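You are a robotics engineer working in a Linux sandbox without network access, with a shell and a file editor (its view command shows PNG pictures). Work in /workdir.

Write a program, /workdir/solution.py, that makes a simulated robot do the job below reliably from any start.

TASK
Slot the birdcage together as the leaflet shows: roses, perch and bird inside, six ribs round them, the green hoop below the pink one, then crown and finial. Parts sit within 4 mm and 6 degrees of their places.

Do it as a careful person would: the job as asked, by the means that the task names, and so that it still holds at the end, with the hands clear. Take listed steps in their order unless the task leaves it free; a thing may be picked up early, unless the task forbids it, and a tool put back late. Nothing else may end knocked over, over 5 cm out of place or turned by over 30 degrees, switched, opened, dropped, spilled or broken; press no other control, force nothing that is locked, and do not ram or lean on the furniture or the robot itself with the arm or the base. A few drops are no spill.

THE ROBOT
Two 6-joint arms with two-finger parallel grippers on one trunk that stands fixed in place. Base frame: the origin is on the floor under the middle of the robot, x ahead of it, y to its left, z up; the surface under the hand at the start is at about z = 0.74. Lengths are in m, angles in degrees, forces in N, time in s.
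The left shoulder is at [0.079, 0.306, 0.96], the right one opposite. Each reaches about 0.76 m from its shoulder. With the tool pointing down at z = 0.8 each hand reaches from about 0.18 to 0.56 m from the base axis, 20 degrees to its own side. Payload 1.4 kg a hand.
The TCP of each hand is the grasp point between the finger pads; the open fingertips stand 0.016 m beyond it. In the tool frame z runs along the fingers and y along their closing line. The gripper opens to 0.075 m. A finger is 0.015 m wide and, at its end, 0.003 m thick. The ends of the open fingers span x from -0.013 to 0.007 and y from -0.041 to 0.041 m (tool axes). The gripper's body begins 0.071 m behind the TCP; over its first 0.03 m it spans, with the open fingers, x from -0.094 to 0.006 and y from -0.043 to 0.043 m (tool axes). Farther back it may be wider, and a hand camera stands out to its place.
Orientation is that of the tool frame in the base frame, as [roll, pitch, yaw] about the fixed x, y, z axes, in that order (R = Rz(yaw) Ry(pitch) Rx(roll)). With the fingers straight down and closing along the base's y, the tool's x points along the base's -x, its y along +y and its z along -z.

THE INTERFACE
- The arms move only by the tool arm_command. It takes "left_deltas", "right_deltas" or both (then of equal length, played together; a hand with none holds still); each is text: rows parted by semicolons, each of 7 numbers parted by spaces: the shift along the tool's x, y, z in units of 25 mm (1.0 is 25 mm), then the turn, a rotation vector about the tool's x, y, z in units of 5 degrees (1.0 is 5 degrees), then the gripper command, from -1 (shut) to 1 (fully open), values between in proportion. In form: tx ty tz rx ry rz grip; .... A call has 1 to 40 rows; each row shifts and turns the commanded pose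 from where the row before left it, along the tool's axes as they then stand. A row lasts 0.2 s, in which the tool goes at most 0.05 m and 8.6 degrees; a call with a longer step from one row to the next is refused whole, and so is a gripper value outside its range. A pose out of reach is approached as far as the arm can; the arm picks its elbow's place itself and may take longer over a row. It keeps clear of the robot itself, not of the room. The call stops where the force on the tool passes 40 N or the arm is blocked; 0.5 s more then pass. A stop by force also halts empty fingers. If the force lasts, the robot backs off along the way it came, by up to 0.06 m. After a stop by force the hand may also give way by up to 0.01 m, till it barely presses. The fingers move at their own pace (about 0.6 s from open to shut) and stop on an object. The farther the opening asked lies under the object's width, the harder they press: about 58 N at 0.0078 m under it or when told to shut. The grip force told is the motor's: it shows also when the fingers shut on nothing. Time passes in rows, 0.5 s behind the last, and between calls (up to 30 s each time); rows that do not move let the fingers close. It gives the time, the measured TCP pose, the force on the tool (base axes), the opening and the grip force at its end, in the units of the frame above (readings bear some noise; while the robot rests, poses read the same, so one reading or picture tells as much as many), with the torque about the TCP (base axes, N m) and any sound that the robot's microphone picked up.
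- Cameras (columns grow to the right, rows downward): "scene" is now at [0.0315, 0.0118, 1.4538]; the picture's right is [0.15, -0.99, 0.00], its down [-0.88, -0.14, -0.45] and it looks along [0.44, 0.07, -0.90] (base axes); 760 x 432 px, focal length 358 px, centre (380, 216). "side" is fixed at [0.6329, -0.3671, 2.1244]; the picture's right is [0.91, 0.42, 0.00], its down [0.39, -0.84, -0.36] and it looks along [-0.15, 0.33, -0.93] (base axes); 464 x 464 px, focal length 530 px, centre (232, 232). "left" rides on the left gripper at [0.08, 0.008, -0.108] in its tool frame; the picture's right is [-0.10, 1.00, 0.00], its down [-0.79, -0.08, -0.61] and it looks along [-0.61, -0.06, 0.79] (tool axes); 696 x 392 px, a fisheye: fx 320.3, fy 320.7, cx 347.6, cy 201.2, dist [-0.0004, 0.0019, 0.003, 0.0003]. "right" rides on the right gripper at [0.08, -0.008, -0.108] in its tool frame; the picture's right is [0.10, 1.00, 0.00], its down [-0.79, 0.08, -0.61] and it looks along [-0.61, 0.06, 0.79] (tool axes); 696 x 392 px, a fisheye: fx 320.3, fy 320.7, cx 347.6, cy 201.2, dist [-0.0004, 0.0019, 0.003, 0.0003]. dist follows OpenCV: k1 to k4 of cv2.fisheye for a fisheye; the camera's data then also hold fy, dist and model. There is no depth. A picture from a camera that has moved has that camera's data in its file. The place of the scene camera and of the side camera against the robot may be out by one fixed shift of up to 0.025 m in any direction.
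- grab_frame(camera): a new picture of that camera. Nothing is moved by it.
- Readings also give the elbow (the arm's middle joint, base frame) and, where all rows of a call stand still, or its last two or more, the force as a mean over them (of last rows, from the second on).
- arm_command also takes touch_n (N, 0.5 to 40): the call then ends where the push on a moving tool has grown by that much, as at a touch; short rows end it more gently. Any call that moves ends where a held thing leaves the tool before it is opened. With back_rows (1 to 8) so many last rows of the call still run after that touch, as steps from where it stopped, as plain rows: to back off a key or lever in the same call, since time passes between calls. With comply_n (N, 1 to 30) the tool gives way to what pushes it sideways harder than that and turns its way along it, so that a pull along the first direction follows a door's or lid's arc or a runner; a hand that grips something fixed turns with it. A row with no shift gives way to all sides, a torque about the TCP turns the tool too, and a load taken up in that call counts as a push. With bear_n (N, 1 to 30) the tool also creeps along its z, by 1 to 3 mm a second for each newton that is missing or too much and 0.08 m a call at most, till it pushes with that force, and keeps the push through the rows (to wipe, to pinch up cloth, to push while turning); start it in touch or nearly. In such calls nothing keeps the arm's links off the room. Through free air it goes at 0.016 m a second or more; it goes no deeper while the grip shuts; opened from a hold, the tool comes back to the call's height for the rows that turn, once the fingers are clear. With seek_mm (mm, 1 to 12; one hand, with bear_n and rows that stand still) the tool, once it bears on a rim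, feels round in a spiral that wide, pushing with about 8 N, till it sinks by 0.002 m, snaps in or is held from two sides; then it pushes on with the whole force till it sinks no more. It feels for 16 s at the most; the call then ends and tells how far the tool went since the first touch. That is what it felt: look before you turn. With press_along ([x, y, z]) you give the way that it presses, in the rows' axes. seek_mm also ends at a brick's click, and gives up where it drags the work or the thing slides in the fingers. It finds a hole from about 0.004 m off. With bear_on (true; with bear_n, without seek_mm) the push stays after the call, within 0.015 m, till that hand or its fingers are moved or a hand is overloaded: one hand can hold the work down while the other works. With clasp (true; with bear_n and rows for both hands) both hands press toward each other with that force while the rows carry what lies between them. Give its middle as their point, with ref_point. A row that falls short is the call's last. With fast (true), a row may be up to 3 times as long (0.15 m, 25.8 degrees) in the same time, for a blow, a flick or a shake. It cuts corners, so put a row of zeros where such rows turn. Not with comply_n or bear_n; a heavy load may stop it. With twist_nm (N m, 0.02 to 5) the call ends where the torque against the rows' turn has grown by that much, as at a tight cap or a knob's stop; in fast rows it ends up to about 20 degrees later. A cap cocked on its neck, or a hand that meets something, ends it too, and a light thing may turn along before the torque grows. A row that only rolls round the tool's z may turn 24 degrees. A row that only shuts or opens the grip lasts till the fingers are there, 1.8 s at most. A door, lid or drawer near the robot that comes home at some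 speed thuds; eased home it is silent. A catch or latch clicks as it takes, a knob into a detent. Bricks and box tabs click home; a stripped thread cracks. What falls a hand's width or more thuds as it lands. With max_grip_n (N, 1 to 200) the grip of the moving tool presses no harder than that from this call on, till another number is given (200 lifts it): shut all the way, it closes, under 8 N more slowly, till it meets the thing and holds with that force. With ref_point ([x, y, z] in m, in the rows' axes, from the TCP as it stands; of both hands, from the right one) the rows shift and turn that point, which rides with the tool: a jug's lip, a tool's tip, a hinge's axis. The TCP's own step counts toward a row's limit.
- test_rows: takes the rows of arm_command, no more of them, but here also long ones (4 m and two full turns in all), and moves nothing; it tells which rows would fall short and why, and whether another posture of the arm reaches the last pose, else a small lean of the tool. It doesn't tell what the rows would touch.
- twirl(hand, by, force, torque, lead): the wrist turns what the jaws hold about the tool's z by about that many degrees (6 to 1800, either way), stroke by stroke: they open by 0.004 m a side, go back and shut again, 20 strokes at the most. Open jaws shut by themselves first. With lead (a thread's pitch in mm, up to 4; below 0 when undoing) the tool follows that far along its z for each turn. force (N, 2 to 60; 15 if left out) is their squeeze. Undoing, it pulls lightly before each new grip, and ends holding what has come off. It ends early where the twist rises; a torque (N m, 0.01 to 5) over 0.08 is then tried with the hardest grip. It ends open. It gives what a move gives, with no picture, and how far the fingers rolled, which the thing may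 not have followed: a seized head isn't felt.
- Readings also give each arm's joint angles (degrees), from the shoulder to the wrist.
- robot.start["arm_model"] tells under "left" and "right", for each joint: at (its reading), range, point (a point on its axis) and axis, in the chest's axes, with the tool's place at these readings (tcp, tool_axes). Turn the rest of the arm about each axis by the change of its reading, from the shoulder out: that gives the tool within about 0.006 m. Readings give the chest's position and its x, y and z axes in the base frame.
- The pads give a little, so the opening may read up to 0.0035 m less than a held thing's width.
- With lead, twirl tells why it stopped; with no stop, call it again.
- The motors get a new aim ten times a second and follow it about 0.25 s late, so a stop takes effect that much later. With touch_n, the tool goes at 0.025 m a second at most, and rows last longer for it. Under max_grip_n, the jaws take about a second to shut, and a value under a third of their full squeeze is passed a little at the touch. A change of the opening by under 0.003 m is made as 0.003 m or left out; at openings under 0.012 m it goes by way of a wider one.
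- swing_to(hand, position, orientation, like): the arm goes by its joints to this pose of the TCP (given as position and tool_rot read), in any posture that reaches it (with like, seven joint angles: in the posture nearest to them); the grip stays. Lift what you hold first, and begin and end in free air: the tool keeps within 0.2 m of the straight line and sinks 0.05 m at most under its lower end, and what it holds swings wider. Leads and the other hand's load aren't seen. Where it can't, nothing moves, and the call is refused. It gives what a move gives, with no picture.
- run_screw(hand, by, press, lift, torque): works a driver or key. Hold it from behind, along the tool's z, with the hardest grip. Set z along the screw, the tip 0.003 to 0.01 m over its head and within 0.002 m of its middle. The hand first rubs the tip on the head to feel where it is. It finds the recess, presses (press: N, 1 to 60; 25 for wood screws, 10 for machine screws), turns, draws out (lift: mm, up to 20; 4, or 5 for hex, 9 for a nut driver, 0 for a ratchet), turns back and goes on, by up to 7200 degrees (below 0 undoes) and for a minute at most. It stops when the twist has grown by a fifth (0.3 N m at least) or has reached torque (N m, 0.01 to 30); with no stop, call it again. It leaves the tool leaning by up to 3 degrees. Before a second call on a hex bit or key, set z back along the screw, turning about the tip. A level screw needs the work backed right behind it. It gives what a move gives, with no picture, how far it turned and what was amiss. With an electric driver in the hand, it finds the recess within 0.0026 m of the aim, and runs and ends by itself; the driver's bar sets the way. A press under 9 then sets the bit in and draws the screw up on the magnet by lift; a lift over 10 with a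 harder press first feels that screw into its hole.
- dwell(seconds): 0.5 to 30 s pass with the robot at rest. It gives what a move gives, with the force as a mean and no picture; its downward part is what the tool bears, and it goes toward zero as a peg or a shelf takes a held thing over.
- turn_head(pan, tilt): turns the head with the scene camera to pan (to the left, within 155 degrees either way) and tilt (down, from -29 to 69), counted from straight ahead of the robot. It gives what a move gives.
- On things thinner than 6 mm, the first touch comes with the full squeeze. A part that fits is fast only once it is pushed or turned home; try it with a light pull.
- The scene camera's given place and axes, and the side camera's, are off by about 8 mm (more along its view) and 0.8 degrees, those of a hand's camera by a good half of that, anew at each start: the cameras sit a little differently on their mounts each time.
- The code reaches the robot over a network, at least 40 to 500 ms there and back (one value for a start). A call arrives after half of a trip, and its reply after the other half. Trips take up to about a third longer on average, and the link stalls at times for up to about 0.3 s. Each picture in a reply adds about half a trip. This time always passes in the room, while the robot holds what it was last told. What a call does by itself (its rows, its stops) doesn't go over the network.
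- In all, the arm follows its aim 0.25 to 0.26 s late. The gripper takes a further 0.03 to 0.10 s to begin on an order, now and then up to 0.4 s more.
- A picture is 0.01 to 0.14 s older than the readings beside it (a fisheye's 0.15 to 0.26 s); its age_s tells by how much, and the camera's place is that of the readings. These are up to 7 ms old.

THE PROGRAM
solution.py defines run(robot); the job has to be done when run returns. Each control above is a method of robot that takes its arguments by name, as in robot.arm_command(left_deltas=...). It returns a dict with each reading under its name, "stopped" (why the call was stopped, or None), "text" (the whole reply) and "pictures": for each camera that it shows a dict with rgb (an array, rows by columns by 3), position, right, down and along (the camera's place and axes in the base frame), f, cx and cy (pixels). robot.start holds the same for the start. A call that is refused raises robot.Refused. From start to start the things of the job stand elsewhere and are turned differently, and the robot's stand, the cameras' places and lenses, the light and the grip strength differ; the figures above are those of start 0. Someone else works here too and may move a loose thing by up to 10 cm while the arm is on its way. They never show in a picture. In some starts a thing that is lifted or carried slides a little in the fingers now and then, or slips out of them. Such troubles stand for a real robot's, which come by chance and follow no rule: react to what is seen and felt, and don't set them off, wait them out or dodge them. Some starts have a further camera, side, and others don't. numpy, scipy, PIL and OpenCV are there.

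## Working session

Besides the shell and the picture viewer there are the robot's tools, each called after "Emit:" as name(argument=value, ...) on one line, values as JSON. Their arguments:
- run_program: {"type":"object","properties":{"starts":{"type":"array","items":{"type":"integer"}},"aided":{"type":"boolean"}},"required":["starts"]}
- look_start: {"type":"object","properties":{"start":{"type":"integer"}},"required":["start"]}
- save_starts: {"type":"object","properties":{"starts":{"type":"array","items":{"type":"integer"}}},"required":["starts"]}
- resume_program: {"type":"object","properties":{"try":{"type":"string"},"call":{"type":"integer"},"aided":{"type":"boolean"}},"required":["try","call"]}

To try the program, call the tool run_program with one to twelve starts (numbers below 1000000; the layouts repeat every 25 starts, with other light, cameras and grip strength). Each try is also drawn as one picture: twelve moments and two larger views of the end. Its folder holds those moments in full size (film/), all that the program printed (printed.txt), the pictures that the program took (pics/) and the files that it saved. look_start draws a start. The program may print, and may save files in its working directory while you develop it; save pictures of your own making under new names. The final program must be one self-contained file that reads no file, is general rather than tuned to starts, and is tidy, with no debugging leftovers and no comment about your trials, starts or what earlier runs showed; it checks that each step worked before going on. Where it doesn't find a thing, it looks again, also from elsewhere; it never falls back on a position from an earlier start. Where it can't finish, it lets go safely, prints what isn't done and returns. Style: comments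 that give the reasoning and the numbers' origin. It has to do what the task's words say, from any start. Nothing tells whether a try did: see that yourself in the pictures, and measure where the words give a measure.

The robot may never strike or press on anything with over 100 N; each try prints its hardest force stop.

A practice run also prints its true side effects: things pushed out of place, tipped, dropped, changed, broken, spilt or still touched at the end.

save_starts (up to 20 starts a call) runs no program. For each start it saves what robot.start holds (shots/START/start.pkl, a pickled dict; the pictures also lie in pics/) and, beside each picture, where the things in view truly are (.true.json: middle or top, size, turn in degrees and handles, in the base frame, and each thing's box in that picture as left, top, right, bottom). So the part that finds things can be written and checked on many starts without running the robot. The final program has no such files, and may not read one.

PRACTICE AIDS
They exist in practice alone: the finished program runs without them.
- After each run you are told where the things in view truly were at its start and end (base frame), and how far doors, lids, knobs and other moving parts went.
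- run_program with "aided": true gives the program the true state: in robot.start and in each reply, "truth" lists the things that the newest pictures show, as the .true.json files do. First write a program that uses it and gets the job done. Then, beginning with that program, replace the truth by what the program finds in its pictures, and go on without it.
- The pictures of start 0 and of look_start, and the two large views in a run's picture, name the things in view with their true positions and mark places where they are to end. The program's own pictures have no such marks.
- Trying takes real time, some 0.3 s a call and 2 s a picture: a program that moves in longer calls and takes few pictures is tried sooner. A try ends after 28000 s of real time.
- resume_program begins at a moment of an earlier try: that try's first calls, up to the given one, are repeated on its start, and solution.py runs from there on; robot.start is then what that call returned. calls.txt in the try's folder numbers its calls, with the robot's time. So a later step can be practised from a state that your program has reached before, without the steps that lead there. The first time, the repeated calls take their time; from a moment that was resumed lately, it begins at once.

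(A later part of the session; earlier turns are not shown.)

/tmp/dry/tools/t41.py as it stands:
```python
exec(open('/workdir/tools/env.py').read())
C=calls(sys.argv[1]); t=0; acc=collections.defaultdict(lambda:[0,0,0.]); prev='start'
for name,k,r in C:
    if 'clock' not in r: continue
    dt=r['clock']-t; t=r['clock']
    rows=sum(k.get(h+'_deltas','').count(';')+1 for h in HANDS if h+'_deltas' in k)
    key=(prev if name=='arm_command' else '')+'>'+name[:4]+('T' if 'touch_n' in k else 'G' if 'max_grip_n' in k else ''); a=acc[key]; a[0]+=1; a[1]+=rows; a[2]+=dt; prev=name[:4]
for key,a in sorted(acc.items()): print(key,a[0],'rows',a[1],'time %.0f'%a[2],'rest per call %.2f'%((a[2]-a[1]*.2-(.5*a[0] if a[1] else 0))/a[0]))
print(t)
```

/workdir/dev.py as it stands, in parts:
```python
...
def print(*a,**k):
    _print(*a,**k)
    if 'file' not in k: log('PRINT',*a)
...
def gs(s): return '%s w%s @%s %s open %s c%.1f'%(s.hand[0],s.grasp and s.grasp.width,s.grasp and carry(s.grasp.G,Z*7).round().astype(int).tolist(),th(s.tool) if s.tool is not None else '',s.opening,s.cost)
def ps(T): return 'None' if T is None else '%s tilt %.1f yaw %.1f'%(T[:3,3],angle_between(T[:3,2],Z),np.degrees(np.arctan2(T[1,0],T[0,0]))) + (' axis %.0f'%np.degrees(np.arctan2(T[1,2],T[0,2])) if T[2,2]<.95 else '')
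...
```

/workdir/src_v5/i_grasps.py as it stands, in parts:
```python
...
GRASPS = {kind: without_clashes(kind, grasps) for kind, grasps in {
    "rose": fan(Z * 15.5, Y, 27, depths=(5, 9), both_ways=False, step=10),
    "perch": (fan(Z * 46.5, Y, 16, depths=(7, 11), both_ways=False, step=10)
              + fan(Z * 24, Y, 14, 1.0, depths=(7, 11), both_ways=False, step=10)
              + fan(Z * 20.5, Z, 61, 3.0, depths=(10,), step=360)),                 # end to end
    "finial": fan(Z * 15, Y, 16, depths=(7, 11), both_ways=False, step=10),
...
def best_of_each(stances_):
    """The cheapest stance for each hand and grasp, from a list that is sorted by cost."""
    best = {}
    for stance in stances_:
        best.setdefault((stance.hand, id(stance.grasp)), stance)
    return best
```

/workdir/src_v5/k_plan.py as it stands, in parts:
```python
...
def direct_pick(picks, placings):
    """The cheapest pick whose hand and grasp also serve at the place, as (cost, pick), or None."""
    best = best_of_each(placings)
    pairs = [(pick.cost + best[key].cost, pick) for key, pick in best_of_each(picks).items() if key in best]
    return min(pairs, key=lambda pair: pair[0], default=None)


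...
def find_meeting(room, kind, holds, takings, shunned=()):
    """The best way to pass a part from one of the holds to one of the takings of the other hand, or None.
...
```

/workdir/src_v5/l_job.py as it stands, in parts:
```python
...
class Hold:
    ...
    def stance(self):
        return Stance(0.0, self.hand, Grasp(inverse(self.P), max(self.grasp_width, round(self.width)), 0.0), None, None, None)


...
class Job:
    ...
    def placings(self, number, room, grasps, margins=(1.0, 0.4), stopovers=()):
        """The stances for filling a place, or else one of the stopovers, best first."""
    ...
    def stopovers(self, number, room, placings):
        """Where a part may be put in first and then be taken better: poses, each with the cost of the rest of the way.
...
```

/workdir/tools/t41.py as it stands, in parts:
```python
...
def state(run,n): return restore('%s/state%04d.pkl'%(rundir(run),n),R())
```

```bash
cd /workdir && sed -n 1,130p src/k_plan.py; cat src/i_grasps.py
```

```text
# ----------------------------------------------------------------------------------------------
# Planning. A part goes to its place in the hand that picks it up if one grasp serves at both ends;
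# else it is stood where, and turned as, it can be taken better, or it changes hands in the air.
# ----------------------------------------------------------------------------------------------

PICK_LIFT = 30
SIGHT = np.array([-0.33, 0, 0.94])        # in the tool: the camera's best line of sight, clear of the fingertips

Meeting = collections.namedtuple("Meeting", "cost hold giver_tool taker")
Relay = collections.namedtuple("Relay", "cost hold stance")


def either_hand(room, *what):
    return sorted((stance for hand in HANDS for stance in stances(room, hand, *what)), key=lambda s: s.cost)


def direct_pick(picks, placings):
    """The cheapest pick whose hand and grasp also serve at the place, as (cost, pick), or None."""
    best = best_of_each(placings)
    pairs = [(pick.cost + best[key].cost, pick) for key, pick in best_of_each(picks).items() if key in best]
    return min(pairs, key=lambda pair: pair[0], default=None)


@functools.lru_cache(2)
def giving_poses(hand):
    """Easy poses in the space that both arms share (base frame), with a cost that keeps the part low over the table."""
    turns = [tool_turn(*angles) for angles in itertools.product(range(-180, 180, 20), (15, 35, 55, 75), range(-90, 91, 30))]
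    spots = np.array(list(itertools.product((290, 345, 400), range(-160, 161, 80), (830, 870, 920, 980))), float)
    poses = np.tile(np.eye(4), (len(spots), len(turns), 1, 1))
    poses[..., :3, :3], poses[..., :3, 3] = turns, spots[:, None]
    poses = poses.reshape(-1, 4, 4)
    reach = np.minimum(*(joints_for(hand, T)[1] for T in (poses, backed(poses))))
    poses, reach = poses[reach > 15], reach[reach > 15]
    return poses, 25 / np.minimum(reach, 35) + (poses[:, 2, 3] - 830) / 100 + (400 - poses[:, 0, 3]) / 150


def gap_between_grippers(relative, widths):
    """The least gap while the taker comes in open and shuts, and the giver opens. relative: taker in giver."""
    gap = np.inf
    for giver, taker, back in ((SPARE, 0, 0), (0, SPARE, 0), (0, SPARE, 18), (0, 0, 0), (SPARE, 0, -18)):
        (a, r), (b, s) = (gripper_balls(round(min(w + spare, WIDEST))) for w, spare in zip(widths, (giver, taker)))
        gap = min(gap, (cdist(a + Z * min(back, 0), carry(relative, b - Z * max(back, 0))) - r[:, None] - s).min())
        if gap < 4:
            break
    return gap


def near_any(poses, others, mm, degrees):
    """Which of an array of poses lie within so many mm and degrees of one of the others."""
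    others = np.reshape(others, (-1, 4, 4))
    cosines = (np.einsum("aij,bij->ab", poses[:, :3, :3], others[:, :3, :3]) - 1) / 2
    return ((cdist(poses[:, :3, 3], others[:, :3, 3]) < mm) & (cosines > np.cos(np.radians(degrees)))).any(1)


def blindness(eyes, points):
    """A cost for each pose of a hand's camera that misses its point, or has too little mat in view to be located by it."""
    mat = np.tile(np.mgrid[-200:141:40, -440:441:40, :1].reshape(3, -1).T, (len(eyes), 1, 1))
    seen = (np.concatenate([points[:, None], mat], 1) - eyes[:, None, :3, 3]) @ eyes[:, :3, :3]
    outside = np.maximum(angle_between(seen, seen * [1, 0, 1]) - 33, angle_between(seen * [1, 0, 1], Z) - 53)
    steradians = 40 ** 2 * eyes[:, 2, 3] * np.sum((outside[:, 1:] < 0) / np.linalg.norm(seen[:, 1:], axis=-1) ** 3, 1)
    return np.clip(outside[:, 0] / 10, 0, 2) + 1.2 * (steradians < 0.12)


def find_meeting(room, kind, holds, takings, shunned=()):
    """The best way to pass a part from one of the holds to one of the takings of the other hand, or None.

    shunned are tool poses that the giver keeps away from."""
    solid, turns = SOLIDS[kind], twins(kind)[::3 if kind in ROUND else 1]
    pairs = [(hold.cost + taking.cost, hold, taking, inverse(hold.grasp.G) @ twin @ taking.grasp.G)
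             for hold in best_of_each(holds).values() for taking in best_of_each(takings).values()
             if hold.hand != taking.hand for twin in turns]
    # Two grippers can't come from nearly the same side; and the further apart they hold, the safer.
    pairs = sorted((p for p in pairs if p[3][2, 2] < 0.6), key=lambda p: p[0] + 30 / (10 + np.linalg.norm(p[3][:3, 3])))
    givers, found, tried = {}, [], 0
    for cost, hold, taking, relative in pairs[:3000]:
        gap = gap_between_grippers(relative, (hold.grasp.width, taking.grasp.width))
        if gap < 4:
            continue
        if hold.hand not in givers:
            poses, costs = giving_poses(hold.hand)
            poses = inverse(room.board) @ poses
            clear = room.roughly_clear(poses, 20) & ~near_any(poses, shunned, 70, 35)
            givers[hold.hand] = poses[clear], costs[clear]
        poses, costs = givers[hold.hand]
        takers = poses @ relative
        reach = np.minimum(*(joints_for(taking.hand, room.board @ T)[1] for T in (takers, backed(takers))))
        those = np.nonzero(reach > 12)[0]
        those = those[room.roughly_clear(takers[those], 20) & room.roughly_clear(backed(takers[those]), 15)]
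        # The taker's camera should have the mat behind the part, and not the bright wall.
        costs = cost + 15 / min(gap, 25) + costs + 25 / np.clip(reach, 1, 35) + 1.5 * (takers[:, 2, :3] @ SIGHT + 1)
        opening, load = min(taking.grasp.width + SPARE, WIDEST), (solid, inverse(hold.grasp.G))
        for k in those[np.argsort(costs[those])[:12]]:
            (a, r), (b, s) = (arm_balls(hand, room.board, T[None], WIDEST) for hand, T in ((hold.hand, poses[k]), (taking.hand, takers[k])))
            arms_apart = gaps_to_arm(a[:, r > 20], r[r > 20], (b[0, s > 20], s[s > 20])).min() > 10
            if (arms_apart and room.clearance(hold.hand, np.array([poses[k], backed(poses[k])]), 40, load).min() > 18
                    and room.clearance(taking.hand, np.array([takers[k], backed(takers[k])]), opening).min() > 15):
                found.append(Meeting(costs[k], hold, poses[k], taking._replace(tool=takers[k], opening=opening, away=-takers[k, :3, 2])))
                break
        tried += 1
        if len(found) >= 8 or tried > (40 if found else 200):
            break
    return min(found, key=lambda m: m.cost, default=None)


def go_betweens(kind, held, placings):
    """Holds of the other hand that leave room both for the present hold and for one that serves at the place."""
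    def go_together(a, b):
        relatives = inverse(a.G) @ twins(kind)[::3 if kind in ROUND else 1] @ b.G
        return any(T[2, 2] < 0 and gap_between_grippers(T, (a.width, b.width)) > 6 for T in relatives)

    onward = [s.grasp for s in best_of_each(placings).values() if s.hand == held.hand][:6]
    return [Stance(g.cost / 2, OTHER[held.hand], g, None, None, None) for g in GRASPS[kind]
            if go_together(held.grasp, g) and any(go_together(g, last) for last in onward)]


def free_spots(room, kind):
    """Places on the bare mat with room round them, those midway between the arms first, no two close together."""
    radius = min(SOLIDS[kind].radius, 35)
    spots = np.array([(x, y, 0.0) for x in range(-190, 121, 15) for y in range(-400, 401, 15)])
    spots = spots[in_box(spots, MAT, -radius - 8)]
    space = room.tree.query(spots)[0] - radius
    base = carry(room.board, spots)
    cost = np.hypot((base[:, 0] - 400) / 120, base[:, 1] / 200) + 15 / np.clip(space, 1, 40)
    chosen = []
    for k in np.argsort(cost):
        if space[k] > 8 and all(np.linalg.norm(spots[k] - spot) > 70 for spot in chosen):
            chosen.append(spots[k])
    return chosen[:7]


# ----------------------------------------------------------------------------------------------
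# Grasps, and where each part belongs
# ----------------------------------------------------------------------------------------------

# G is the tool's pose in the part's frame. cost ranks them: 0 for a firm, plain hold, 3 for a makeshift.
Grasp = collections.namedtuple("Grasp", "G width cost")
SPARE = 18              # the jaws open by so much more than the part is wide, where there is room


def fan(centre, closing, width, cost=0.0, depths=(7,), both_ways=True, step=15):
    """All grasps that close along one line, the fingers coming from any side. depth: the line's z in the tool."""
    closing = unit(closing)
    first = unit(np.cross(closing, Z if abs(closing[2]) < 0.9 else X))
    grasps = []
    for y in (closing, -closing)[:1 + both_ways]:
        for angle, depth in itertools.product(range(0, 360, step), depths):
            z = turn(y * angle) @ first
            x = np.cross(y, z)
            # The pad's middle lies further back in x the further up the finger it is.
            grasps.append(Grasp(pose(np.c_[x, y, z], np.array(centre) - depth * z + 0.3 * (14 - depth) * x), width,
                                cost + 0.15 * max(depth - 7, 0)))
    return grasps


def off_a_top(grasps, up, underside):
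    """For a flat part that lies on the mat: these grasps raised till the fingertips end 1 mm over its underside."""
    raised = []
    for G, width, cost in grasps:
        if G[:3, 2] @ up < -0.6:
            lowest = (carry(G, [[FINGER_FRONT, 0, 16], [FINGER[0, 1], 0, 16]]) @ up).min()
            raised.append(Grasp(shifted(G, up * (underside + 1 - lowest)), width, cost + 1))
    return raised


def rib_grasps():
    """By its faces at various heights, or, less firmly, by its edges. The lower, the nearer the hold is to the tab."""
    grasps = [g for r, z, cost in ((63, 22, 0.5), (60.5, 50, 0), (59, 75, 0), (55.5, 100, 0.2), (52.5, 120, 0.8), (24, 149, 3.5))
              for g in fan([r - SLOT_RADIUS, 0, z], Y, RIB_THICKNESS, cost, depths=(3, 9))]
    for r, z, width, cost in ((63.2, 22, 18, 2.0), (60, 58, 12.5, 1.5), (59, 75, 14, 1.5)):
        edges = fan([r - SLOT_RADIUS, 0, z], X, width, cost)
        grasps += edges + off_a_top(edges, Y, -RIB_THICKNESS / 2) + off_a_top(edges, -Y, -RIB_THICKNESS / 2)
    return grasps


def bird_grasps():
    """Across the wings; by the tail; from the peg's tip to the back; from beak to tail; by the head; or round the
    breast, one pad in the hollow behind the head."""
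    grasps = fan([-1, 0, 15], Y, 22, depths=(7, 11)) + fan([-22, 0, 16.5], [0.42, 0, 0.91], 2, 3.0, depths=(9, 13))
    grasps += fan([-2, 0, 8.5], [-0.15, 0, 1], 34, 3.5, depths=(8, 12)) + fan([0, 0, 22], [1, 0, 0.15], 53, 2.2, depths=(8, 12))
    grasps += [g for yaw in (50, 70, 90, 110, 130) for g in fan([13.5, 0, 27], heading(yaw), 14, 3.5, depths=(11,))]
    spine, nape = turn(-Y * 32)[:, 0], turn(-Y * 32)[:, 2]      # a plane square to nape touches both back and head
    for lean in range(-60, 61, 15):
        around = fan([8.3, 0, 18.5], turn(spine * lean) @ nape, 23, 1.0 + abs(lean) / 100, depths=(8, 12))
        grasps += [g for g in around if abs(g.G[:3, 2] @ spine) < 0.6]
    return grasps


def hoop_grasps(inner):
    return fan([-inner - 26, 0, 3], Y, 14, depths=(10, 13), step=5)


def without_clashes(kind, grasps):
    """Those grasps whose open fingers come in clear of the part itself, and that shut on nothing wider."""
    tree, kept = cKDTree(SOLIDS[kind].skin(1.5)), []
    for grasp in grasps:
        gaps = []
        for opening, back in ((grasp.width + 4, 0), (grasp.width + SPARE, 15), (grasp.width + SPARE, 35)):
            centres, radii = gripper_balls(round(opening))
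            gaps.append(tree.query(carry(grasp.G, centres - Z * back), distance_upper_bound=50)[0] - radii)
            gaps.append(gaps[-1][centres[:, 2] < -70] - 4)          # the body keeps further off than the fingers
        if np.concatenate(gaps).min() > 0:
            kept.append(grasp)
    return kept


# A round part's twins stand in for the grasps that close the other way round.
GRASPS = {kind: without_clashes(kind, grasps) for kind, grasps in {
    "rose": fan(Z * 15.5, Y, 27, depths=(5, 9), both_ways=False, step=10),
    "perch": (fan(Z * 46.5, Y, 16, depths=(7, 11), both_ways=False, step=10)
              + fan(Z * 24, Y, 14, 1.0, depths=(7, 11), both_ways=False, step=10)
              + fan(Z * 20.5, Z, 61, 3.0, depths=(10,), step=360)),                 # end to end
    "finial": fan(Z * 15, Y, 16, depths=(7, 11), both_ways=False, step=10),
    "crown": fan(Z * 6.5, Y, 55, depths=(10, 13), both_ways=False, step=10),
    "bird": bird_grasps(),
    "rib": rib_grasps(),
    "green hoop": hoop_grasps(GREEN_INNER),
    "pink hoop": hoop_grasps(PINK_INNER),
}.items()}

ROUND, PEGGED = ("rose", "perch", "finial", "crown"), ("rose", "perch", "bird", "rib", "finial")


def twins(kind):
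    """The turns that leave a part looking the same."""
    step = 15 if kind in ROUND else 180 if "hoop" in kind else 360
    return np.array([pose(turn(Z * a)) for a in range(0, 360, step)])


def in_slot(angle):
    return pose(turn(Z * angle), heading(angle) * SLOT_RADIUS + Z * FLOOR_TOP)


def over_floor(height, yaw=0.0):
    return pose(turn(Z * yaw), Z * (FLOOR_TOP + height))


# The leaflet's order. The far ribs go in first, while the near side is still open to reach through. The hoops lie on
# the ribs' two ledges with their tabs front and back, the crown on the ribs' shoulders; the bird looks to the right.
PLACES = ([("rose", pose(p=heading(angle) * ROSE_RADIUS + Z * FLOOR_TOP)) for angle in ROSE_ANGLES]
          + [("perch", over_floor(0)), ("bird", over_floor(51, -70))]
          + [("rib", in_slot(angle)) for angle in SLOT_ANGLES]
          + [("green hoop", over_floor(35)), ("pink hoop", over_floor(88)), ("crown", over_floor(155)),
             ("finial", over_floor(176))])
IN_RACK = [pose(turn(Z * 180), [-14.3, 145 + 46 * k, RACK_TOP]) for k in range(6)]
ON_RAILS = {"green hoop": pose(p=[10, -187, 8]), "pink hoop": pose(p=[10, -366, 8])}

# How far above its place a part first has to fit (a peg's length; for the green hoop the upper ledge, for the pink one
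# where the ribs' arcs begin), and how far above it the part is free to move sideways.
ENTRY = {"rose": 8, "perch": 10, "bird": 8, "rib": 18, "green hoop": 52, "pink hoop": 24, "crown": 10, "finial": 8}
FREE = {"rose": 20, "perch": 22, "bird": 18, "rib": 28, "green hoop": 145, "pink hoop": 93, "crown": 22, "finial": 18}
# The place whose part bears a kind, where that part has play in its own seat; and the place that, once filled, shuts it in.
BEARER = {"bird": 3, "finial": 13}
SHUT_IN_BY = {"rose": 8, "perch": 4, "bird": 8, "rib": 11, "green hoop": 12, "pink hoop": 13, "crown": 14}
STAND_OFF = 35          # the hand comes in, and backs off, by this much

# away is the direction from the tool's pose to its stand-off: back along the fingers, or else straight up.
Stance = collections.namedtuple("Stance", "cost hand grasp tool opening away")


def moved(poses, by):
    poses = np.array(poses)
    poses[..., :3, 3] += by
    return poses


def backed(poses):
    return moved(poses, -STAND_OFF * poses[..., :3, 2])


def stand_off(stance):
    return shifted(stance.tool, STAND_OFF * stance.away)


def stances(room, hand, kind, T, lift, grasps, margin=1.0, turns=None):
    """The ways in which a hand can hold a part that is at T, open there, back off, and go up by lift; best first.

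    Plans are made with a margin of 1; less is asked of a hold that is already taken, or where there is no other way.
    turns are further poses of the part, relative to T, that will do as well."""
    if not grasps:
        return []
    tools = (T @ (twins(kind) if turns is None else turns))[:, None] @ np.array([g.G for g in grasps])
    which, tools = np.tile(np.arange(len(grasps)), len(tools)), tools.reshape(-1, 4, 4)
    reach = np.minimum(*(joints_for(hand, room.board @ poses)[1] for poses in (tools, moved(tools, Z * lift))))
    left = reach > 7 * margin
    left[left] = room.roughly_clear(tools[left], 2 * margin)
    widths, itself, found = np.array([g.width for g in grasps])[which], cKDTree(carry(T, SOLIDS[kind].skin())), []

    def sieve(those, gaps, by, jaws):
        gaps = np.minimum(gaps, room.clearance(hand, moved(tools[those], by), jaws))
        return those[gaps > 2.5 * margin], gaps[gaps > 2.5 * margin]

    for width in set(widths):
        rest, least = np.nonzero(left & (widths == width))[0], 30.0
        for up, jaws in ((0, width + 6), (lift / 2, width), (lift, width)):
            rest, least = sieve(rest, least, up * Z, jaws)
        for spare, upward in itertools.product((SPARE, 10, 6), (False, True)):
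            away, opening = np.where(upward, Z, -tools[:, :3, 2]), min(width + spare, WIDEST)
            use = left[rest] & (joints_for(hand, room.board @ moved(tools[rest], STAND_OFF * away[rest]))[1] > 5 * margin)
            those, gaps = rest[use], least[use]
            for back in (0, 15, STAND_OFF):
                those, gaps = sieve(those, gaps, back * away[those], opening)
                if upward and back:
                    centres, radii = gripper_balls(round(opening))
                    apart = itself.query(place_all(moved(tools[those], back * Z), centres), distance_upper_bound=40)[0] - radii
                    those, gaps = those[apart.min(1) > 1.5], gaps[apart.min(1) > 1.5]
            for k, gap in zip(those, gaps):
                left[k], grasp = False, grasps[which[k]]
                cost = grasp.cost / 2 + (SPARE - spare) ** 2 / 45 + 0.2 * upward + 6 / gap + 25 / min(reach[k], 35)
                found.append(Stance(cost, hand, grasp, tools[k], opening, away[k]))
    return sorted(found, key=lambda s: s.cost)


def best_of_each(stances_):
    """The cheapest stance for each hand and grasp, from a list that is sorted by cost."""
    best = {}
    for stance in stances_:
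        best.setdefault((stance.hand, id(stance.grasp)), stance)
    return best
```

```bash
cd /workdir && awk '$1>=2399 && $1<=2530' runs/018_start51/log.txt | cut -c7-200 | sed 's/  */ /g' | head -70
```

```text
 =refit perch sup 0.96 n 129 off [ 0.2 -0.1 -1.1] 0.10
 =refit bird sup 0.87 n 206 off [ 0.4 -0.5 -1.2] 1.30
FILL 5 rib t=511
 fetch [state 270] t=511
 pick rib at [-13.8 374.7 20.1] tilt 0.2 yaw -179.8: l w4 @[-5, 0, 115] 30/0/r-5 open 22.0 c1.4
 #271 arm l 18 F [-0. -0. 0.] w 22.1/0N 
 #272 shot 98 l [-0. 1.4 0.6 0. -0.1 0.2] 
 =sight True [-14.9 375.1 20.2] tilt 0.3 yaw 179.5
 #273 arm l 8 {'touch_n': 10} F [-2. 0. -0.] w 22.1/0N 
 #274 arm l 1 {'max_grip_n': 200} F [ 0. -0. -1.] w 3.2/51N 
 #275 arm l 4 F [ 0. 0. -1.] w 3.2/51N 
 #276 shot 99 l [-0.1 -0.5 -0.5 -0. 0. -0.1] 
 =measure sup 0.99 dP [-0.3 1.1 0. -1.1 -0.2 -0.5] [-16.2 375.4 48.2] tilt 0.5 yaw -179.5
 pass_on [state 276] t=527
 put_down 
 set_down l wNone @None 70/-60/r0 open 21.2 c2.5
 #277 arm l 23 F [0. 0. 1.] w 3.2/52N 
 #278 shot 100 l [1.2 1.3 0.1 0.1 0. 0.2] 
 =measure sup 0.75 dP [-1.7 -1.4 0.8 1.8 -0.9 1.5] [-99.7 40.9 26.2] tilt 73.0 yaw -178.1 axis 89
 #279 arm l 7 {'touch_n': 10} F [0. 1. 1.] w 3.2/50N 
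 #280 arm l 1 {'max_grip_n': 200} F [-0. 0. 1.] w 21.2/0N 
 #281 arm l 4 F [ 1. -0. 1.] w 21.2/0N 
 #282 shot 101 l [-0.9 -2.2 -0.7 0.1 -0.1 -0.2] 
 =sight False [ 74.4 57.4 -20. ] tilt 75.4 yaw 54.6 axis 145
 fetch [state 282] t=543
PRINT Trying again, as neither hand can get at the rib
 audit [state 282] t=543
```

```bash
cd /workdir && export OMP_NUM_THREADS=1 OPENBLAS_NUM_THREADS=1 && cat tools/t41.py && cat tools/t63.py && cat > tools/t64.py <<'EOF'
exec(open('/workdir/tools/t41.py').read().split('if __name__')[0])
J=state('18s51',270); print(ps(J.rig.board),ps(J.rig.anchor))
number=5; kind='rib'
room=J.room(); pl=J.placings(number,room,GRASPS[kind]); print(len(pl))
for s in list(best_of_each(pl).values())[:12]: print(' place',gs(s))
loose=sorted(J.loose(kind),key=lambda p:np.hypot(*p.T[:2,3]))
st=J.stopovers(number,room,pl); print('stopovers',[(ps(T),round(c,1)) for T,c in st])
for part in (loose[0],loose[-1]):
    picks=J.picks(part); d=direct_pick(picks,pl); print(ps(part.T),len(picks),'direct',d and (d[0],gs(d[1])))
    if st:
        grasps=[s.grasp for s in best_of_each(picks).values()][:60]
        d=direct_pick(picks,J.placings(number,room,grasps,stopovers=st)); print(' stopover',d and (d[0],gs(d[1])))
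    m=find_meeting(J.room(part),kind,picks,pl); print(' meeting',m and (m.cost,gs(m.hold),gs(m.taker)))
J=state('18s51',276); hold=J.hold; room=J.room(hold.part); held=hold.stance(); print('held',gs(held))
pl=J.placings(number,room,GRASPS[kind]); st=J.stopovers(number,room,pl); print('stopovers',[(ps(T),round(c,1)) for T,c in st])
print([gs(s) for s in J.placings(number,room,[held.grasp],[0.4],st)])
print(find_meeting(room,kind,[held],pl))
EOF
python tools/t64.py
```

```text
exec(open('/workdir/tools/env.py').read())
import io,contextlib
os.chdir('/tmp')
_d=open('/workdir/dev.py').read(); exec(_d[_d.index('def restore'):_d.index('_init=Job')])
class R: Refused=KeyError
def state(run,n): return restore('%s/state%04d.pkl'%(rundir(run),n),R())
# far ribs by way of a side slot: costs per layout
exec(open('/workdir/tools/t46.py').read().split("if __name__")[0])
for n in [int(a) for a in sys.argv[1:]]:
    J=Dry(n)
    for num in range(5):
        p=J.loose(PLACES[num][0])[0]; p.T,p.place=PLACES[num][1],num
    print('layout',n,J.rig.board[:2,3])
    for first,second in ((5,6),(6,5)):
        ribs=J.loose('rib'); p=ribs[-1]; T0=p.T
        for num in (first,second):
            if num==second: p.T,p.place=PLACES[first][1],first
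            room=J.room(); pl=J.placings(num,room,GRASPS['rib']); out=[]
            for via in (7,10,8,9):
                on=direct_pick(either_hand(room,'rib',PLACES[via][1],FREE['rib'],[s.grasp for s in best_of_each(pl).values()]),pl)
                if on: out.append((on[0],'via %d: %.1f %s'%(SLOT_ANGLES[via-5],on[0],gs(on[1]))))
            print('  ',SLOT_ANGLES[num-5],'first ' if num==first else 'second','best placing',gs(pl[0]) if pl else None,'|',min(out)[1] if out else None)
        p.T,p.place=T0,None
[484.8 -82.  750.6] tilt 0.0 yaw 1.0 [494.6 -77.9 746. ] tilt 0.0 yaw 1.0
22
 place r w4 @[-6, 0, 115] 30/30/r-5 open 22.0 c1.7
 place r w4 @[-8, 0, 121] 30/30/r-5 open 22.0 c2.1
 place r w4 @[-5, 0, 115] 45/30/r-7 open 22.0 c2.3
 place r w4 @[-8, 0, 120] 45/30/r-7 open 22.0 c2.7
 place r w4 @[1, 0, 96] 75/30/r-10 open 22.0 c3.9
 place r w4 @[-5, 0, 99] 75/30/r-10 open 22.0 c4.2
 place r w4 @[-4, 0, 115] 60/30/r-9 open 22.0 c4.2
 place r w4 @[-8, 0, 120] 60/30/r-9 open 22.0 c4.6
 place r w4 @[-2, 0, 116] 75/30/r-10 open 22.0 c4.8
 place r w4 @[-8, 0, 119] 75/30/r-10 open 22.0 c5.1
 place r w4 @[-35, 0, 144] 30/30/r-5 open 22.0 c7.7
 place r w4 @[-2, 0, 117] 90/30/r-10 open 22.0 c7.8
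stopovers [('[ 50.2 -29.   25.2] tilt 0.0 yaw -30.0', np.float64(3.2)), ('[ 0.  58.  25.2] tilt 0.0 yaw 90.0', np.float64(3.4))]
[-13.6 145.   20.2] tilt 0.4 yaw -179.6 84 direct None
 stopover (np.float64(10.39079870460334), 'l w4 @[-5, 0, 115] 30/0/r-5 open 22.0 c1.4')
 meeting (np.float64(7.992682804662586), 'l w4 @[3, 0, 74] 75/0/r-10 open 22.0 c1.5', 'r w4 @[-8, 0, 120] 45/99/r-7 open 22 c2.7')
[-13.8 374.7  20.1] tilt 0.2 yaw -179.8 62 direct None
 stopover (np.float64(10.385482540664773), 'l w4 @[-5, 0, 115] 30/0/r-5 open 22.0 c1.4')
 meeting (np.float64(9.777771760101496), 'l w4 @[3, 0, 74] 75/0/r-10 open 22.0 c3.3', 'r w4 @[-8, 0, 120] 45/99/r-7 open 22 c2.7')
held l w4 @[-6, 0, 116]  open None c0.0
stopovers [('[ 50.2 -29.   25.2] tilt 0.0 yaw -30.0', np.float64(3.2)), ('[ 0.  58.  25.2] tilt 0.0 yaw 90.0', np.float64(3.4))]
[]
None
```

```bash
cd /workdir && for d in runs/018_start{79,57,59,60,62,63,65}; do echo "== $d $(grep -m1 'board' $d/log.txt | cut -c7-60)"; awk '/FILL 5/{f=1} /FILL 7/{f=0} f' $d/log.txt | grep -E "FILL|  pick|insert|hand_over|push |PRINT|=verify|set_down|NOT LOC|RRT" | cut -c7-150 | sed 's/  */ /g; s/#[0-9]* shot [0-9]* //; s/rib at.*: //; s/ open [0-9.]*//; s/push .*/push/; s/Trying again, as//' | uniq -c | awk '{$1=($1>1?$1"x":""); printf "%s |", $0} END{print ""}' | cut -c1-1100; done
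```

```text
== runs/018_start79 board [535.6 -27.5 746. ] tilt 0.0 yaw 0.3
 FILL 5 rib t=278 | pick r w4 @[1, 0, 45] 60/0/r-9 c1.1 | insert r w4 @[0, 0, 48] 61/90/r-9 c6.9 | push | pick l w4 @[1, 0, 96] 75/-91/r-10 c1.4 | RRT None None | l NOT LOCATED | insert l w4 @[0, 0, 96] 75/30/r-10 c4.4 | RRT 3 130 deg |2x l NOT LOCATED | push |2x l NOT LOCATED | =verify rib off [0.6 0.8] | FILL 6 rib t=388 | pick r w4 @[1, 0, 45] 60/0/r-9 c2.0 | RRT 3 104 deg | RRT 3 151 deg | insert r w4 @[0, 0, 47] 60/90/r-9 c6.1 | RRT 3 112 deg | push | pick r w14 @[1, -1, 73] 60/0/r-9 c1.9 | insert r w14 @[2, 0, 72] 59/59/r-9 c1.4 |2x push | =verify rib off [0.6 3.4] |
== runs/018_start57 board [ 434.1 -133.7  744.8] tilt 0.0 yaw -0.8
 FILL 5 rib t=464 | pick r w4 @[1, 0, 70] 45/0/r-7 c1.1 | insert r w4 @[1, 0, 70] 44/89/r-7 c5.5 | push | pick r w4 @[-5, 0, 95] 15/-89/r-3 c2.9 | RRT 3 223 deg | insert r w4 @[-6, 0, 95] 16/30/r-3 c1.3 | RRT 3 142 deg | push | =verify rib off [0.3 0.6] | FILL 6 rib t=590 | pick r w4 @[1, 0, 70] 45/0/r-7 c1.1 | insert r w4 @[0, 0, 69] 44/89/r-7 c5.7 | push | pick r w4 @[-5, 0, 95] 15/-90/r-3 c2.9 | RRT 3 223 deg | insert r w4 @[-5, 0, 94] 14/-30/r-2 c1.7 | RRT 3 71 deg | push | =verify rib off [0.9 0.2] |
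== runs/018_start59 board [435.8 -79.4 744.4] tilt 0.0 yaw 0.3
 FILL 5 rib t=315 | pick l w4 @[0, 0, 95] 15/1/r-3 c1.4 | insert l w4 @[1, 0, 95] 15/-91/r-3 c5.3 | push | pick r w4 @[-6, 0, 115] 30/90/r-5 c1.4 | insert r w4 @[-7, 0, 115] 29/29/r-5 c1.0 | push | =verify rib off [2.3 1.6] | FILL 6 rib t=408 | pick r w4 @[1, 0, 70] 45/0/r-7 c1.1 | insert r w4 @[1, 0, 71] 45/91/r-7 c6.0 | push | pick r w14 @[1, -1, 73] 60/1/r-9 c1.9 | insert r w14 @[2, -2, 73] 59/59/r-9 c1.4 |6x push | PRINT the rib doesn't go into its place | insert r w14 @[2, 0, 72] 70/64/r-9 c3.6 |2x push | =verify rib off [0.5 0.8] |
== runs/018_start60 board [493.5 -73.5 748.6] tilt 0.0 yaw -0.2
 FILL 5 rib t=364 | pick r w4 @[1, 0, 70] 45/1/r-7 c1.1 | insert r w4 @[1, 0, 71] 44/90/r-7 c7.0 | push | pick l w4 @[1, 0, 96] 75/-90/r-10 c1.1 | l NOT LOCATED | insert l w4 @[0, 0, 96] 74/31/r-10 c6.1 | RRT 5 127 deg | PRINT the left hand was stopped on its way: row 10 (row 10: the arm is stretched; short by 0.009 m and 4.0 degrees) | l NOT LOCATED | insert l w4 @[0, 0, 96] 75/31/r-10 c6.9 | RRT 3 66 deg |4x l NOT LOCATED | push |2x l NOT LOCATED | =verify rib off [0.5 1.2] | RRT 4 70 deg | FILL 6 rib t=494 | pick r w4 @[1, 0, 45] 60/0/r-9 c1.1 | RRT 3 67 deg | insert r w4 @[1, 1, 46] 59/88/r-9 c6.0 | RRT 3 132 deg | push | pick r w14 @[1, -1, 73] 60/1/r-9 c1.8 | insert r w14 @[2, 0, 73] 62/59/r-9 c1.5 |6x push | PRINT the rib doesn't go into its place | insert r w14 @[2, 2, 74] 75/65/r-10 c3.8 | push | =verify rib off [0.7 0.4] |
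== runs/018_start62 board [ 433.6 -134.   745.7] tilt 0.0 yaw 0.3
 FILL 5 rib t=362 | pick r w4 @[1, 0, 70] 45/0/r-7 c1.1 | RRT 3 77 deg | insert r w4 @[-1, 0, 70] 45/91/r-7 c5.2 | push | pick r w4 @[-5, 0, 95] 15/-88/r-3 c2.2 | RRT 3 225 deg | insert r w4 @[-6, 0, 93] 15/29/r-3 c1.4 | RRT 3 141 deg | push | =verify rib off [1.7 1.1] | FILL 6 rib t=472 | pick r w4 @[1, 0, 70] 45/0/r-7 c1.1 | insert r w4 @[1, 0, 69] 44/91/r-7 c5.6 | push | pick r w4 @[-5, 0, 95] 15/-88/r-3 c2.3 | RRT 3 224 deg | insert r w4 @[-4, 0, 92] 15/-30/r-3 c1.8 | RRT 3 60 deg | push | =verify rib off [0.9 0.8] |
== runs/018_start63 board [ 484.5 -130.   744.9] tilt 0.0 yaw -0.2
 FILL 5 rib t=364 | pick r w4 @[1, 0, 70] 45/0/r-7 c1.1 | insert r w4 @[0, 0, 71] 45/90/r-7 c7.1 | push | pick r w4 @[-5, 0, 95] 15/-90/r-3 c3.1 | RRT 3 221 deg | insert r w4 @[-5, 0, 96] 16/30/r-3 c2.4 | RRT 3 142 deg | push | =verify rib off [0.6 0.2] | FILL 6 rib t=478 | pick r w4 @[1, 0, 70] 45/0/r-7 c1.1 | RRT 3 72 deg | insert r w4 @[1, 0, 70] 45/90/r-7 c6.0 | push | pick r w14 @[1, -1, 73] 60/1/r-9 c1.8 | insert r w14 @[2, 0, 71] 61/59/r-9 c1.4 | push | =verify rib off [1. 0.5] |
== runs/018_start65 board [534.5 -82.  745.4] tilt 0.0 yaw -0.4
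 FILL 5 rib t=355 | pick l w4 @[3, 0, 74] 75/0/r-10 c1.8 | l NOT LOCATED | hand_over giver 75/-80/r-10 [-137. 76. 122.] taker r w4 @[-8, 0, 120] 45/100/r-7 c2.7 c6.4 | l NOT LOCATED | insert r w4 @[-8, 0, 121] 45/30/r-7 c1.7 | push | =verify rib off [0.2 0.4] | FILL 6 rib t=418 | pick r w4 @[1, 0, 45] 60/1/r-9 c1.1 | insert r w4 @[0, 0, 45] 60/91/r-9 c6.1 | push | pick r w14 @[1, -1, 73] 60/1/r-9 c1.8 | insert r w14 @[2, -1, 72] 61/59/r-9 c1.4 | push | r NOT LOCATED | =verify rib off [0.4 0.6] |
```

```bash
cd /workdir && awk '$1>=918 && $1<=1844' runs/018_start51/log.txt | grep -vE "#[0-9]+ (arm|shot [0-9]+ . \[)" | cut -c7-170 | sed 's/  */ /g' | head -70
```

```text
 =refit rose sup 0.90 n 127 off [ 14.5 -25.4 24.9] tilt 1.7 yaw -89.2
 =verify rose off [0.5 1.7]
FILL 2 rose t=127
 fetch [state 55] t=127
 pick rose at [-222.8 156.4 -0.6] tilt 61.0 yaw -174.7 axis -175: r w27 @[1, 0, 18] 9/-175/r2 open 45 c2.0
 =sight True [-223. 155.5 -0.5] tilt 61.0 yaw 179.3 axis 179
 =measure sup 0.64 dP [-0.7 -0. -1. -0. -3.4 -0.3] [-221.2 155.2 28.2] tilt 64.3 yaw 179.6 axis 180
 pass_on [state 63] t=149
 set_down r w27 @[-1, 0, 18] 13/120/r2 open 45 c2.0
 =measure sup 0.66 dP [-0.1 -0.6 -0. 0.3 -0.3 0.8] [-82.1 101.4 22.3] tilt 61.3 yaw 119.5 axis 118
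 =sight True [-81.9 102.7 5.4] tilt 61.0 yaw 118.6 axis 119
 fetch [state 69] t=161
 pick rose at [-81.9 102.7 5.4] tilt 61.0 yaw 118.6 axis 119: r w27 @[-2, 0, 15] 1/-61/r0 open 45 c1.9
 =sight True [-82.4 103.6 5.4] tilt 61.0 yaw 119.0 axis 119
 =measure sup 0.78 dP [ 0. -0. -0.9 0.2 2.2 -0.3] [-82.8 103.9 34.3] tilt 63.4 yaw 119.3 axis 119
 pass_on [state 76] t=179
 set_down r w27 @[-1, 0, 14] 1/127/r0 open 45 c1.9
 =measure sup 0.80 dP [ 0.3 -0.1 -0.5 0. 1. -0.3] [-81.4 103.5 23.8] tilt 62.2 yaw 119.3 axis 119
 =sight True [-79.8 103.3 5.4] tilt 61.0 yaw 120.1 axis 120
 fetch [state 82] t=188
 pick rose at [-79.8 103.3 5.4] tilt 61.0 yaw 120.1 axis 120: r w27 @[-2, 0, 15] 1/-60/r0 open 45 c1.9
 =sight True [-79.8 103.1 5.4] tilt 61.0 yaw 121.1 axis 121
 =measure sup 0.79 dP [ 1. 0.6 -0.6 -0.7 2.2 0.6] [-79.8 102.6 33.3] tilt 63.2 yaw 122.3 axis 120
 pass_on [state 90] t=201
 set_down r w27 @[-3, 0, 16] 2/86/r0 open 45 c1.6
 =measure sup 0.79 dP [ 0.2 -0.1 -0.4 -0.1 1.1 0.2] [-82.1 103. 20. ] tilt 62.5 yaw 121.3 axis 121
 =sight True [-81.5 103.3 5.4] tilt 61.0 yaw 121.4 axis 121
 fetch [state 96] t=209
 pick rose at [-81.5 103.3 5.4] tilt 61.0 yaw 121.4 axis 121: r w27 @[-2, 0, 15] 1/-59/r0 open 45 c1.8
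 =sight True [-81.5 103.4 5.4] tilt 61.0 yaw 122.0 axis 122
 =measure sup 0.80 dP [ 1.2 0. -0.5 0.2 3.4 -0.4] [-82.1 103.1 33.4] tilt 64.4 yaw 122.7 axis 123
 pass_on [state 104] t=220
 set_down r w27 @[-2, 0, 16] 2/126/r0 open 45 c1.7
 =measure sup 0.83 dP [ 0.2 0. -0.3 0.1 1.2 -0.3] [-81.3 103.1 22. ] tilt 62.4 yaw 122.0 axis 122
 =sight True [-80.3 102.2 5.4] tilt 61.0 yaw 122.1 axis 122
 fetch [state 110] t=228
 pick rose at [-80.3 102.2 5.4] tilt 61.0 yaw 122.1 axis 122: r w27 @[-2, 0, 15] 1/-58/r0 open 45 c1.8
 =sight True [-80.2 102.3 5.4] tilt 61.0 yaw 121.8 axis 122
 =measure sup 0.78 dP [ 0.1 -0. -1.7 0.1 3.2 -0.6] [-80.4 102.2 34.7] tilt 64.2 yaw 122.5 axis 122
 pass_on [state 117] t=238
 set_down r w27 @[-1, 0, 14] 2/125/r0 open 45 c1.8
 =measure sup 0.79 dP [ 0.1 0. -0.4 -0.2 1.2 0.5] [-81.6 104.9 22.9] tilt 62.4 yaw 121.4 axis 121
 =sight True [-82.3 104.4 5.4] tilt 61.0 yaw 123.0 axis 123
 fetch [state 123] t=245
 pick rose at [-82.3 104.4 5.4] tilt 61.0 yaw 123.0 axis 123: r w27 @[-2, 0, 15] 1/-57/r0 open 45 c1.8
 =sight True [-82.3 104.3 5.4] tilt 61.0 yaw 124.5 axis 125
 =measure sup 0.78 dP [ 0. 0.3 -1.1 -0.5 2.4 0.7] [-82.9 104.5 33.9] tilt 63.5 yaw 125.3 axis 124
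 pass_on [state 130] t=257
 set_down r w27 @[-2, 0, 15] 2/104/r0 open 45 c1.6
 =measure sup 0.80 dP [ 0.2 -0.3 -0.3 0.3 1.2 -0.8] [-81. 104. 20.9] tilt 62.3 yaw 125.1 axis 125
 =sight True [-80. 104.1 5.4] tilt 61.0 yaw 124.2 axis 124
 fetch [state 136] t=264
 pick rose at [-80. 104.1 5.4] tilt 61.0 yaw 124.2 axis 124: r w27 @[-2, 0, 15] 1/-56/r0 open 45 c1.8
 =sight True [-80. 104. 5.4] tilt 61.0 yaw 126.5 axis 127
 =measure sup 0.82 dP [ 0.3 0.2 -0.8 -0.2 2.8 0.2] [-79.9 104. 34.5] tilt 63.8 yaw 126.8 axis 126
 pass_on [state 143] t=276
 set_down r w27 @[-3, 0, 15] 2/112/r0 open 45 c1.6
 =measure sup 0.80 dP [ 0.2 -0. -0.2 -0. 0.9 0.2] [-80.7 104.9 23.3] tilt 62.2 yaw 126.2 axis 126
 =sight True [-80.4 104.2 5.4] tilt 61.0 yaw 125.1 axis 125
 fetch [state 149] t=283
 pick rose at [-80.4 104.2 5.4] tilt 61.0 yaw 125.1 axis 125: r w27 @[-2, 0, 15] 1/-55/r0 open 45 c1.8
 =sight True [-80.3 104.1 5.4] tilt 61.0 yaw 125.2 axis 125
 =measure sup 0.79 dP [ 1.1 0.1 -0.5 -0.3 2. 0. ] [-80.2 103.8 32.8] tilt 63.0 yaw 126.0 axis 125
 pass_on [state 157] t=295
 set_down r w27 @[-2, 0, 15] 1/107/r0 open 45 c1.7
 =measure sup 0.80 dP [ 0. -0. -0. 0. 0.5 0. ] [-80.5 104.1 23. ] tilt 61.8 yaw 125.0 axis 125
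 =sight True [-80.4 103.4 5.4] tilt 61.0 yaw 125.2 axis 125
 fetch [state 163] t=304
 pick rose at [-80.4 103.4 5.4] tilt 61.0 yaw 125.2 axis 125: r w27 @[-2, 0, 15] 1/-55/r0 open 45 c1.8
 =sight True [-80.3 103.3 5.4] tilt 61.0 yaw 125.1 axis 125
```

```bash
cd /workdir && awk '/FILL 6/{f=1} /FILL 7/{f=0} f' runs/018_start59/log.txt | awk '/insert r w14/{g=1} g' | grep -vE "#[0-9]+ (shot [0-9]+ . \[)" | cut -c7-170 | sed 's/  */ /g; s/ w [0-9.]*\/[0-9]*N//' | head -100
```

```text
 insert r w14 @[2, -2, 73] 59/59/r-9 open 32 c1.4
 #250 arm r 13 F [-1. -1. 0.] 
 #251 arm l 15 F [-1. 2. 0.] 
 =watch True 36/-75/r-6 [ 13. 60. 157.]
 =measure sup 0.58 dP [ 0.1 0.1 -1. 0.4 1. 0.3] tip [-1.8 -1. ] h 29.0 lean [-0.6 0.6 -0.9]
 #254 arm r 2 {'touch_n': 15.0} F [-1. -1. 0.] 
 #255 arm r 1 F [-0. -0. 1.] 
 #256 arm r 1 F [-2. -0. 1.] 
 =measure sup 0.57 dP [-0.3 0.1 0.5 0.6 0.7 0.4] tip [0.2 0.8] h 19.5 lean [-0.4 0.4 -0.5]
 push 19.54
 #259 arm r 13 F [-0. -1. 3.] 
 #260 arm r 3 F [-2. -2. 6.] 
 #261 arm r 8 F [-2. -0. 2.] 
 #262 arm r 3 F [-1. 0. -0.] 
 =measure sup 0.58 dP [ 1.2 0.4 -4.4 0.4 3. 0.5] tip [0.2 0.3] h 22.8 lean [-1.5 0.7 -0.3]
 push 22.80
 #265 arm r 14 F [ 0. -1. 4.] 
 #266 arm r 20 F [-1. -1. 4.] 
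 #267 arm r 3 F [-2. -1. 6.] 
 #268 arm r 8 F [-1. -1. 5.] 
 #269 arm r 4 F [ 0. -1. 0.] 
 =measure sup 0.59 dP [ 2.5 0.2 -5.6 0.6 4.2 0.4] tip [-0.9 0.7] h 23.3 lean [-3.3 1.2 -0.1]
 #272 arm r 4 {'touch_n': 15.0} F [-2. 1. 1.] 
 #273 arm r 1 F [-0. -0. 1.] 
 =measure sup 0.58 dP [-1.1 0. 1.4 0.6 -0.2 0.2] tip [1. 0.1] h 20.5 lean [ 0.2 -0. -0.5]
 #276 arm r 1 {'touch_n': 15.0} F [-0. 0. -3.] 
 #277 arm r 1 F [-0. 1. 0.] 
 #278 arm r 1 F [-1. 0. -2.] 
 =measure sup 0.63 dP [ 1.6 0. -0.8 -0.1 0. 0.1] tip [-0.7 -2. ] h 19.9 lean [0.2 0.3 0.1]
 push 19.85
 #281 arm r 13 F [1. 0. 1.] 
 #282 arm r 20 F [2. 0. 0.] 
 #283 arm r 2 F [-1. 1. -1.] 
 =measure sup 0.62 dP [ 0. 0.2 -0.5 0.4 0.2 0.3] tip [1. 0.8] h 19.3 lean [0.9 0.5 0.5]
 push 19.29
 #286 arm r 12 F [3. 1. 0.] 
 #287 arm r 20 F [ 0. -1. 4.] 
 #288 arm r 2 F [ 2. 0. -2.] 
 =measure sup 0.58 dP [-0.1 -0.3 -1.2 0.5 1. -0.1] tip [0.9 1.1] h 19.1 lean [0.9 0.4 0.5]
 #291 arm r 1 {'touch_n': 15.0} F [ 2. 1. -0.] 
 =measure sup 0.60 dP [-0.1 -0. 0.2 0.1 -0.1 0. ] tip [-0.6 0.4] h 20.5 lean [0.4 0. 0. ]
 push 20.48
 #294 arm r 13 F [0. 0. 2.] 
 #295 arm r 20 F [ 0. -1. 3.] 
 #296 arm r 2 F [-0. 1. -1.] 
 =measure sup 0.60 dP [ 0.3 -0.2 -1.3 0. 0.6 -0.2] tip [1. 0.7] h 20.2 lean [ 0.1 -0.5 0.4]
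 #299 arm r 1 {'touch_n': 15.0} F [ 1. -1. -1.] 
 #300 arm r 1 F [ 0. -0. 0.] 
 #301 arm r 1 F [-2. 1. 1.] 
 =measure sup 0.60 dP [0. 0.1 0.2 0.4 0.2 0.2] tip [ 1.9 -0.1] h 21.3 lean [ 0. -0.3 -0.7]
 push 21.32
 #304 arm r 13 F [-0. -0. 2.] 
 #305 arm r 20 F [2. 0. 1.] 
 #306 arm r 2 F [ 2. 0. -2.] 
 =measure sup 0.58 dP [-0.2 0.3 -0.7 -0.2 0.4 0.1] tip [-0.1 1.2] h 22.0 lean [ 0.5 -0.2 -0.1]
 #309 arm r 3 F [-1. 0. -1.] 
PRINT Trying again, as the rib doesn't go into its place
 pass_on [state 309] t=581
 =measure sup 0.61 dP [ 1.5 -0.1 -1.5 0.2 0.3 0.1] tip [-0.8 -0.3] h 33.0 lean [ 0.3 -0. -0.2]
 insert r w14 @[2, 0, 72] 70/64/r-9 open 32 c3.6
 #311 arm r 1 F [-1. 1. -1.] 
 #312 arm l 4 F [-1. 2. 2.] 
 =watch True 36/-75/r-6 [-72. 19. 145.]
 =measure sup 0.62 dP [-0.2 0. 0.8 -1.3 -0.3 -0.5] tip [ 0.1 -0.2] h 29.9 lean [ 0.1 -0. 1.6]
 #315 arm r 2 {'touch_n': 15.0} F [ 1. -0. 1.] 
 #316 arm r 1 F [-2. -0. 1.] 
 #317 arm r 1 F [ 0. -1. -1.] 
 =measure sup 0.62 dP [-0.1 -0.1 -0.1 -1.3 -0.1 -0.5] tip [-0.1 -0.7] h 19.3 lean [-0.1 0. 1.2]
 push 19.32
 #320 arm r 12 F [ 1. 0. -0.] 
 #321 arm r 20 F [ 0. -0. 3.] 
 #322 arm r 2 F [-1. 1. 0.] 
 =measure sup 0.62 dP [ 0.2 -0.1 -1. -0.4 0.9 -0.2] tip [1.5 1.5] h 19.7 lean [-0.2 0.4 1.6]
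 #325 arm r 2 {'touch_n': 15.0} F [ 0. 0. -2.] 
 #326 arm r 1 F [-1. 1. 0.] 
 #327 arm r 1 F [1. 0. 0.] 
 =measure sup 0.64 dP [ 0. -0. -0.2 -0.2 -0. -0.1] tip [0.9 0.1] h 21.3 lean [ 0.1 -0.1 0.3]
 push 21.33
 #330 arm r 13 F [ 2. 1. -1.] 
 #331 arm r 3 F [ 1. -0. 0.] 
 #332 arm r 3 F [-1. -2. 3.] 
 =measure sup 0.64 dP [-0.2 -0.1 -0.3 -0.1 0.2 -0.1] tip [0.4 0.8] h 0.4 lean [ 0.2 -0.3 0.6]
 #335 arm r 1 {'max_grip_n': 200} F [ 0. -0. 1.] 
 #336 arm r 4 F [ 1. 1. -1.] 
 =refit rib sup 0.60 n 294 off [ 50.5 -28.2 25.5] tilt 0.2 yaw -29.2
 =verify rib off [0.5 0.8]
 audit [state 338] t=618
 #339 arm l 11 F [-2. 2. -1.] 
 =watch True 0/-92/r0 [-56. 53. 156.]
 #341 arm r 6 F [-3. -0. 0.] 
 =watch True 48/90/r-7 [ 6. -70. 143.]
 =refit rose sup 0.83 n 92 off [ 0.3 -0.2 -0.6] 1.40
 =refit rose sup 0.88 n 87 off [ 0.1 -0.4 -0.3] 1.20
 =refit rose sup 0.90 n 100 off [ 0.4 0.3 -0.6] 1.30
 =refit perch sup 0.88 n 79 off [ 0.7 1. -1.7] 0.50
 =refit bird sup 0.83 n 208 off [ 0.8 -1.6 -1.3] 1.10
 =refit rib sup 0.70 n 209 off [-0.2 -0. 0.9] 0.20
 =refit rib sup 0.56 n 256 off [ 0.3 0.2 -0.5] 1.50
```

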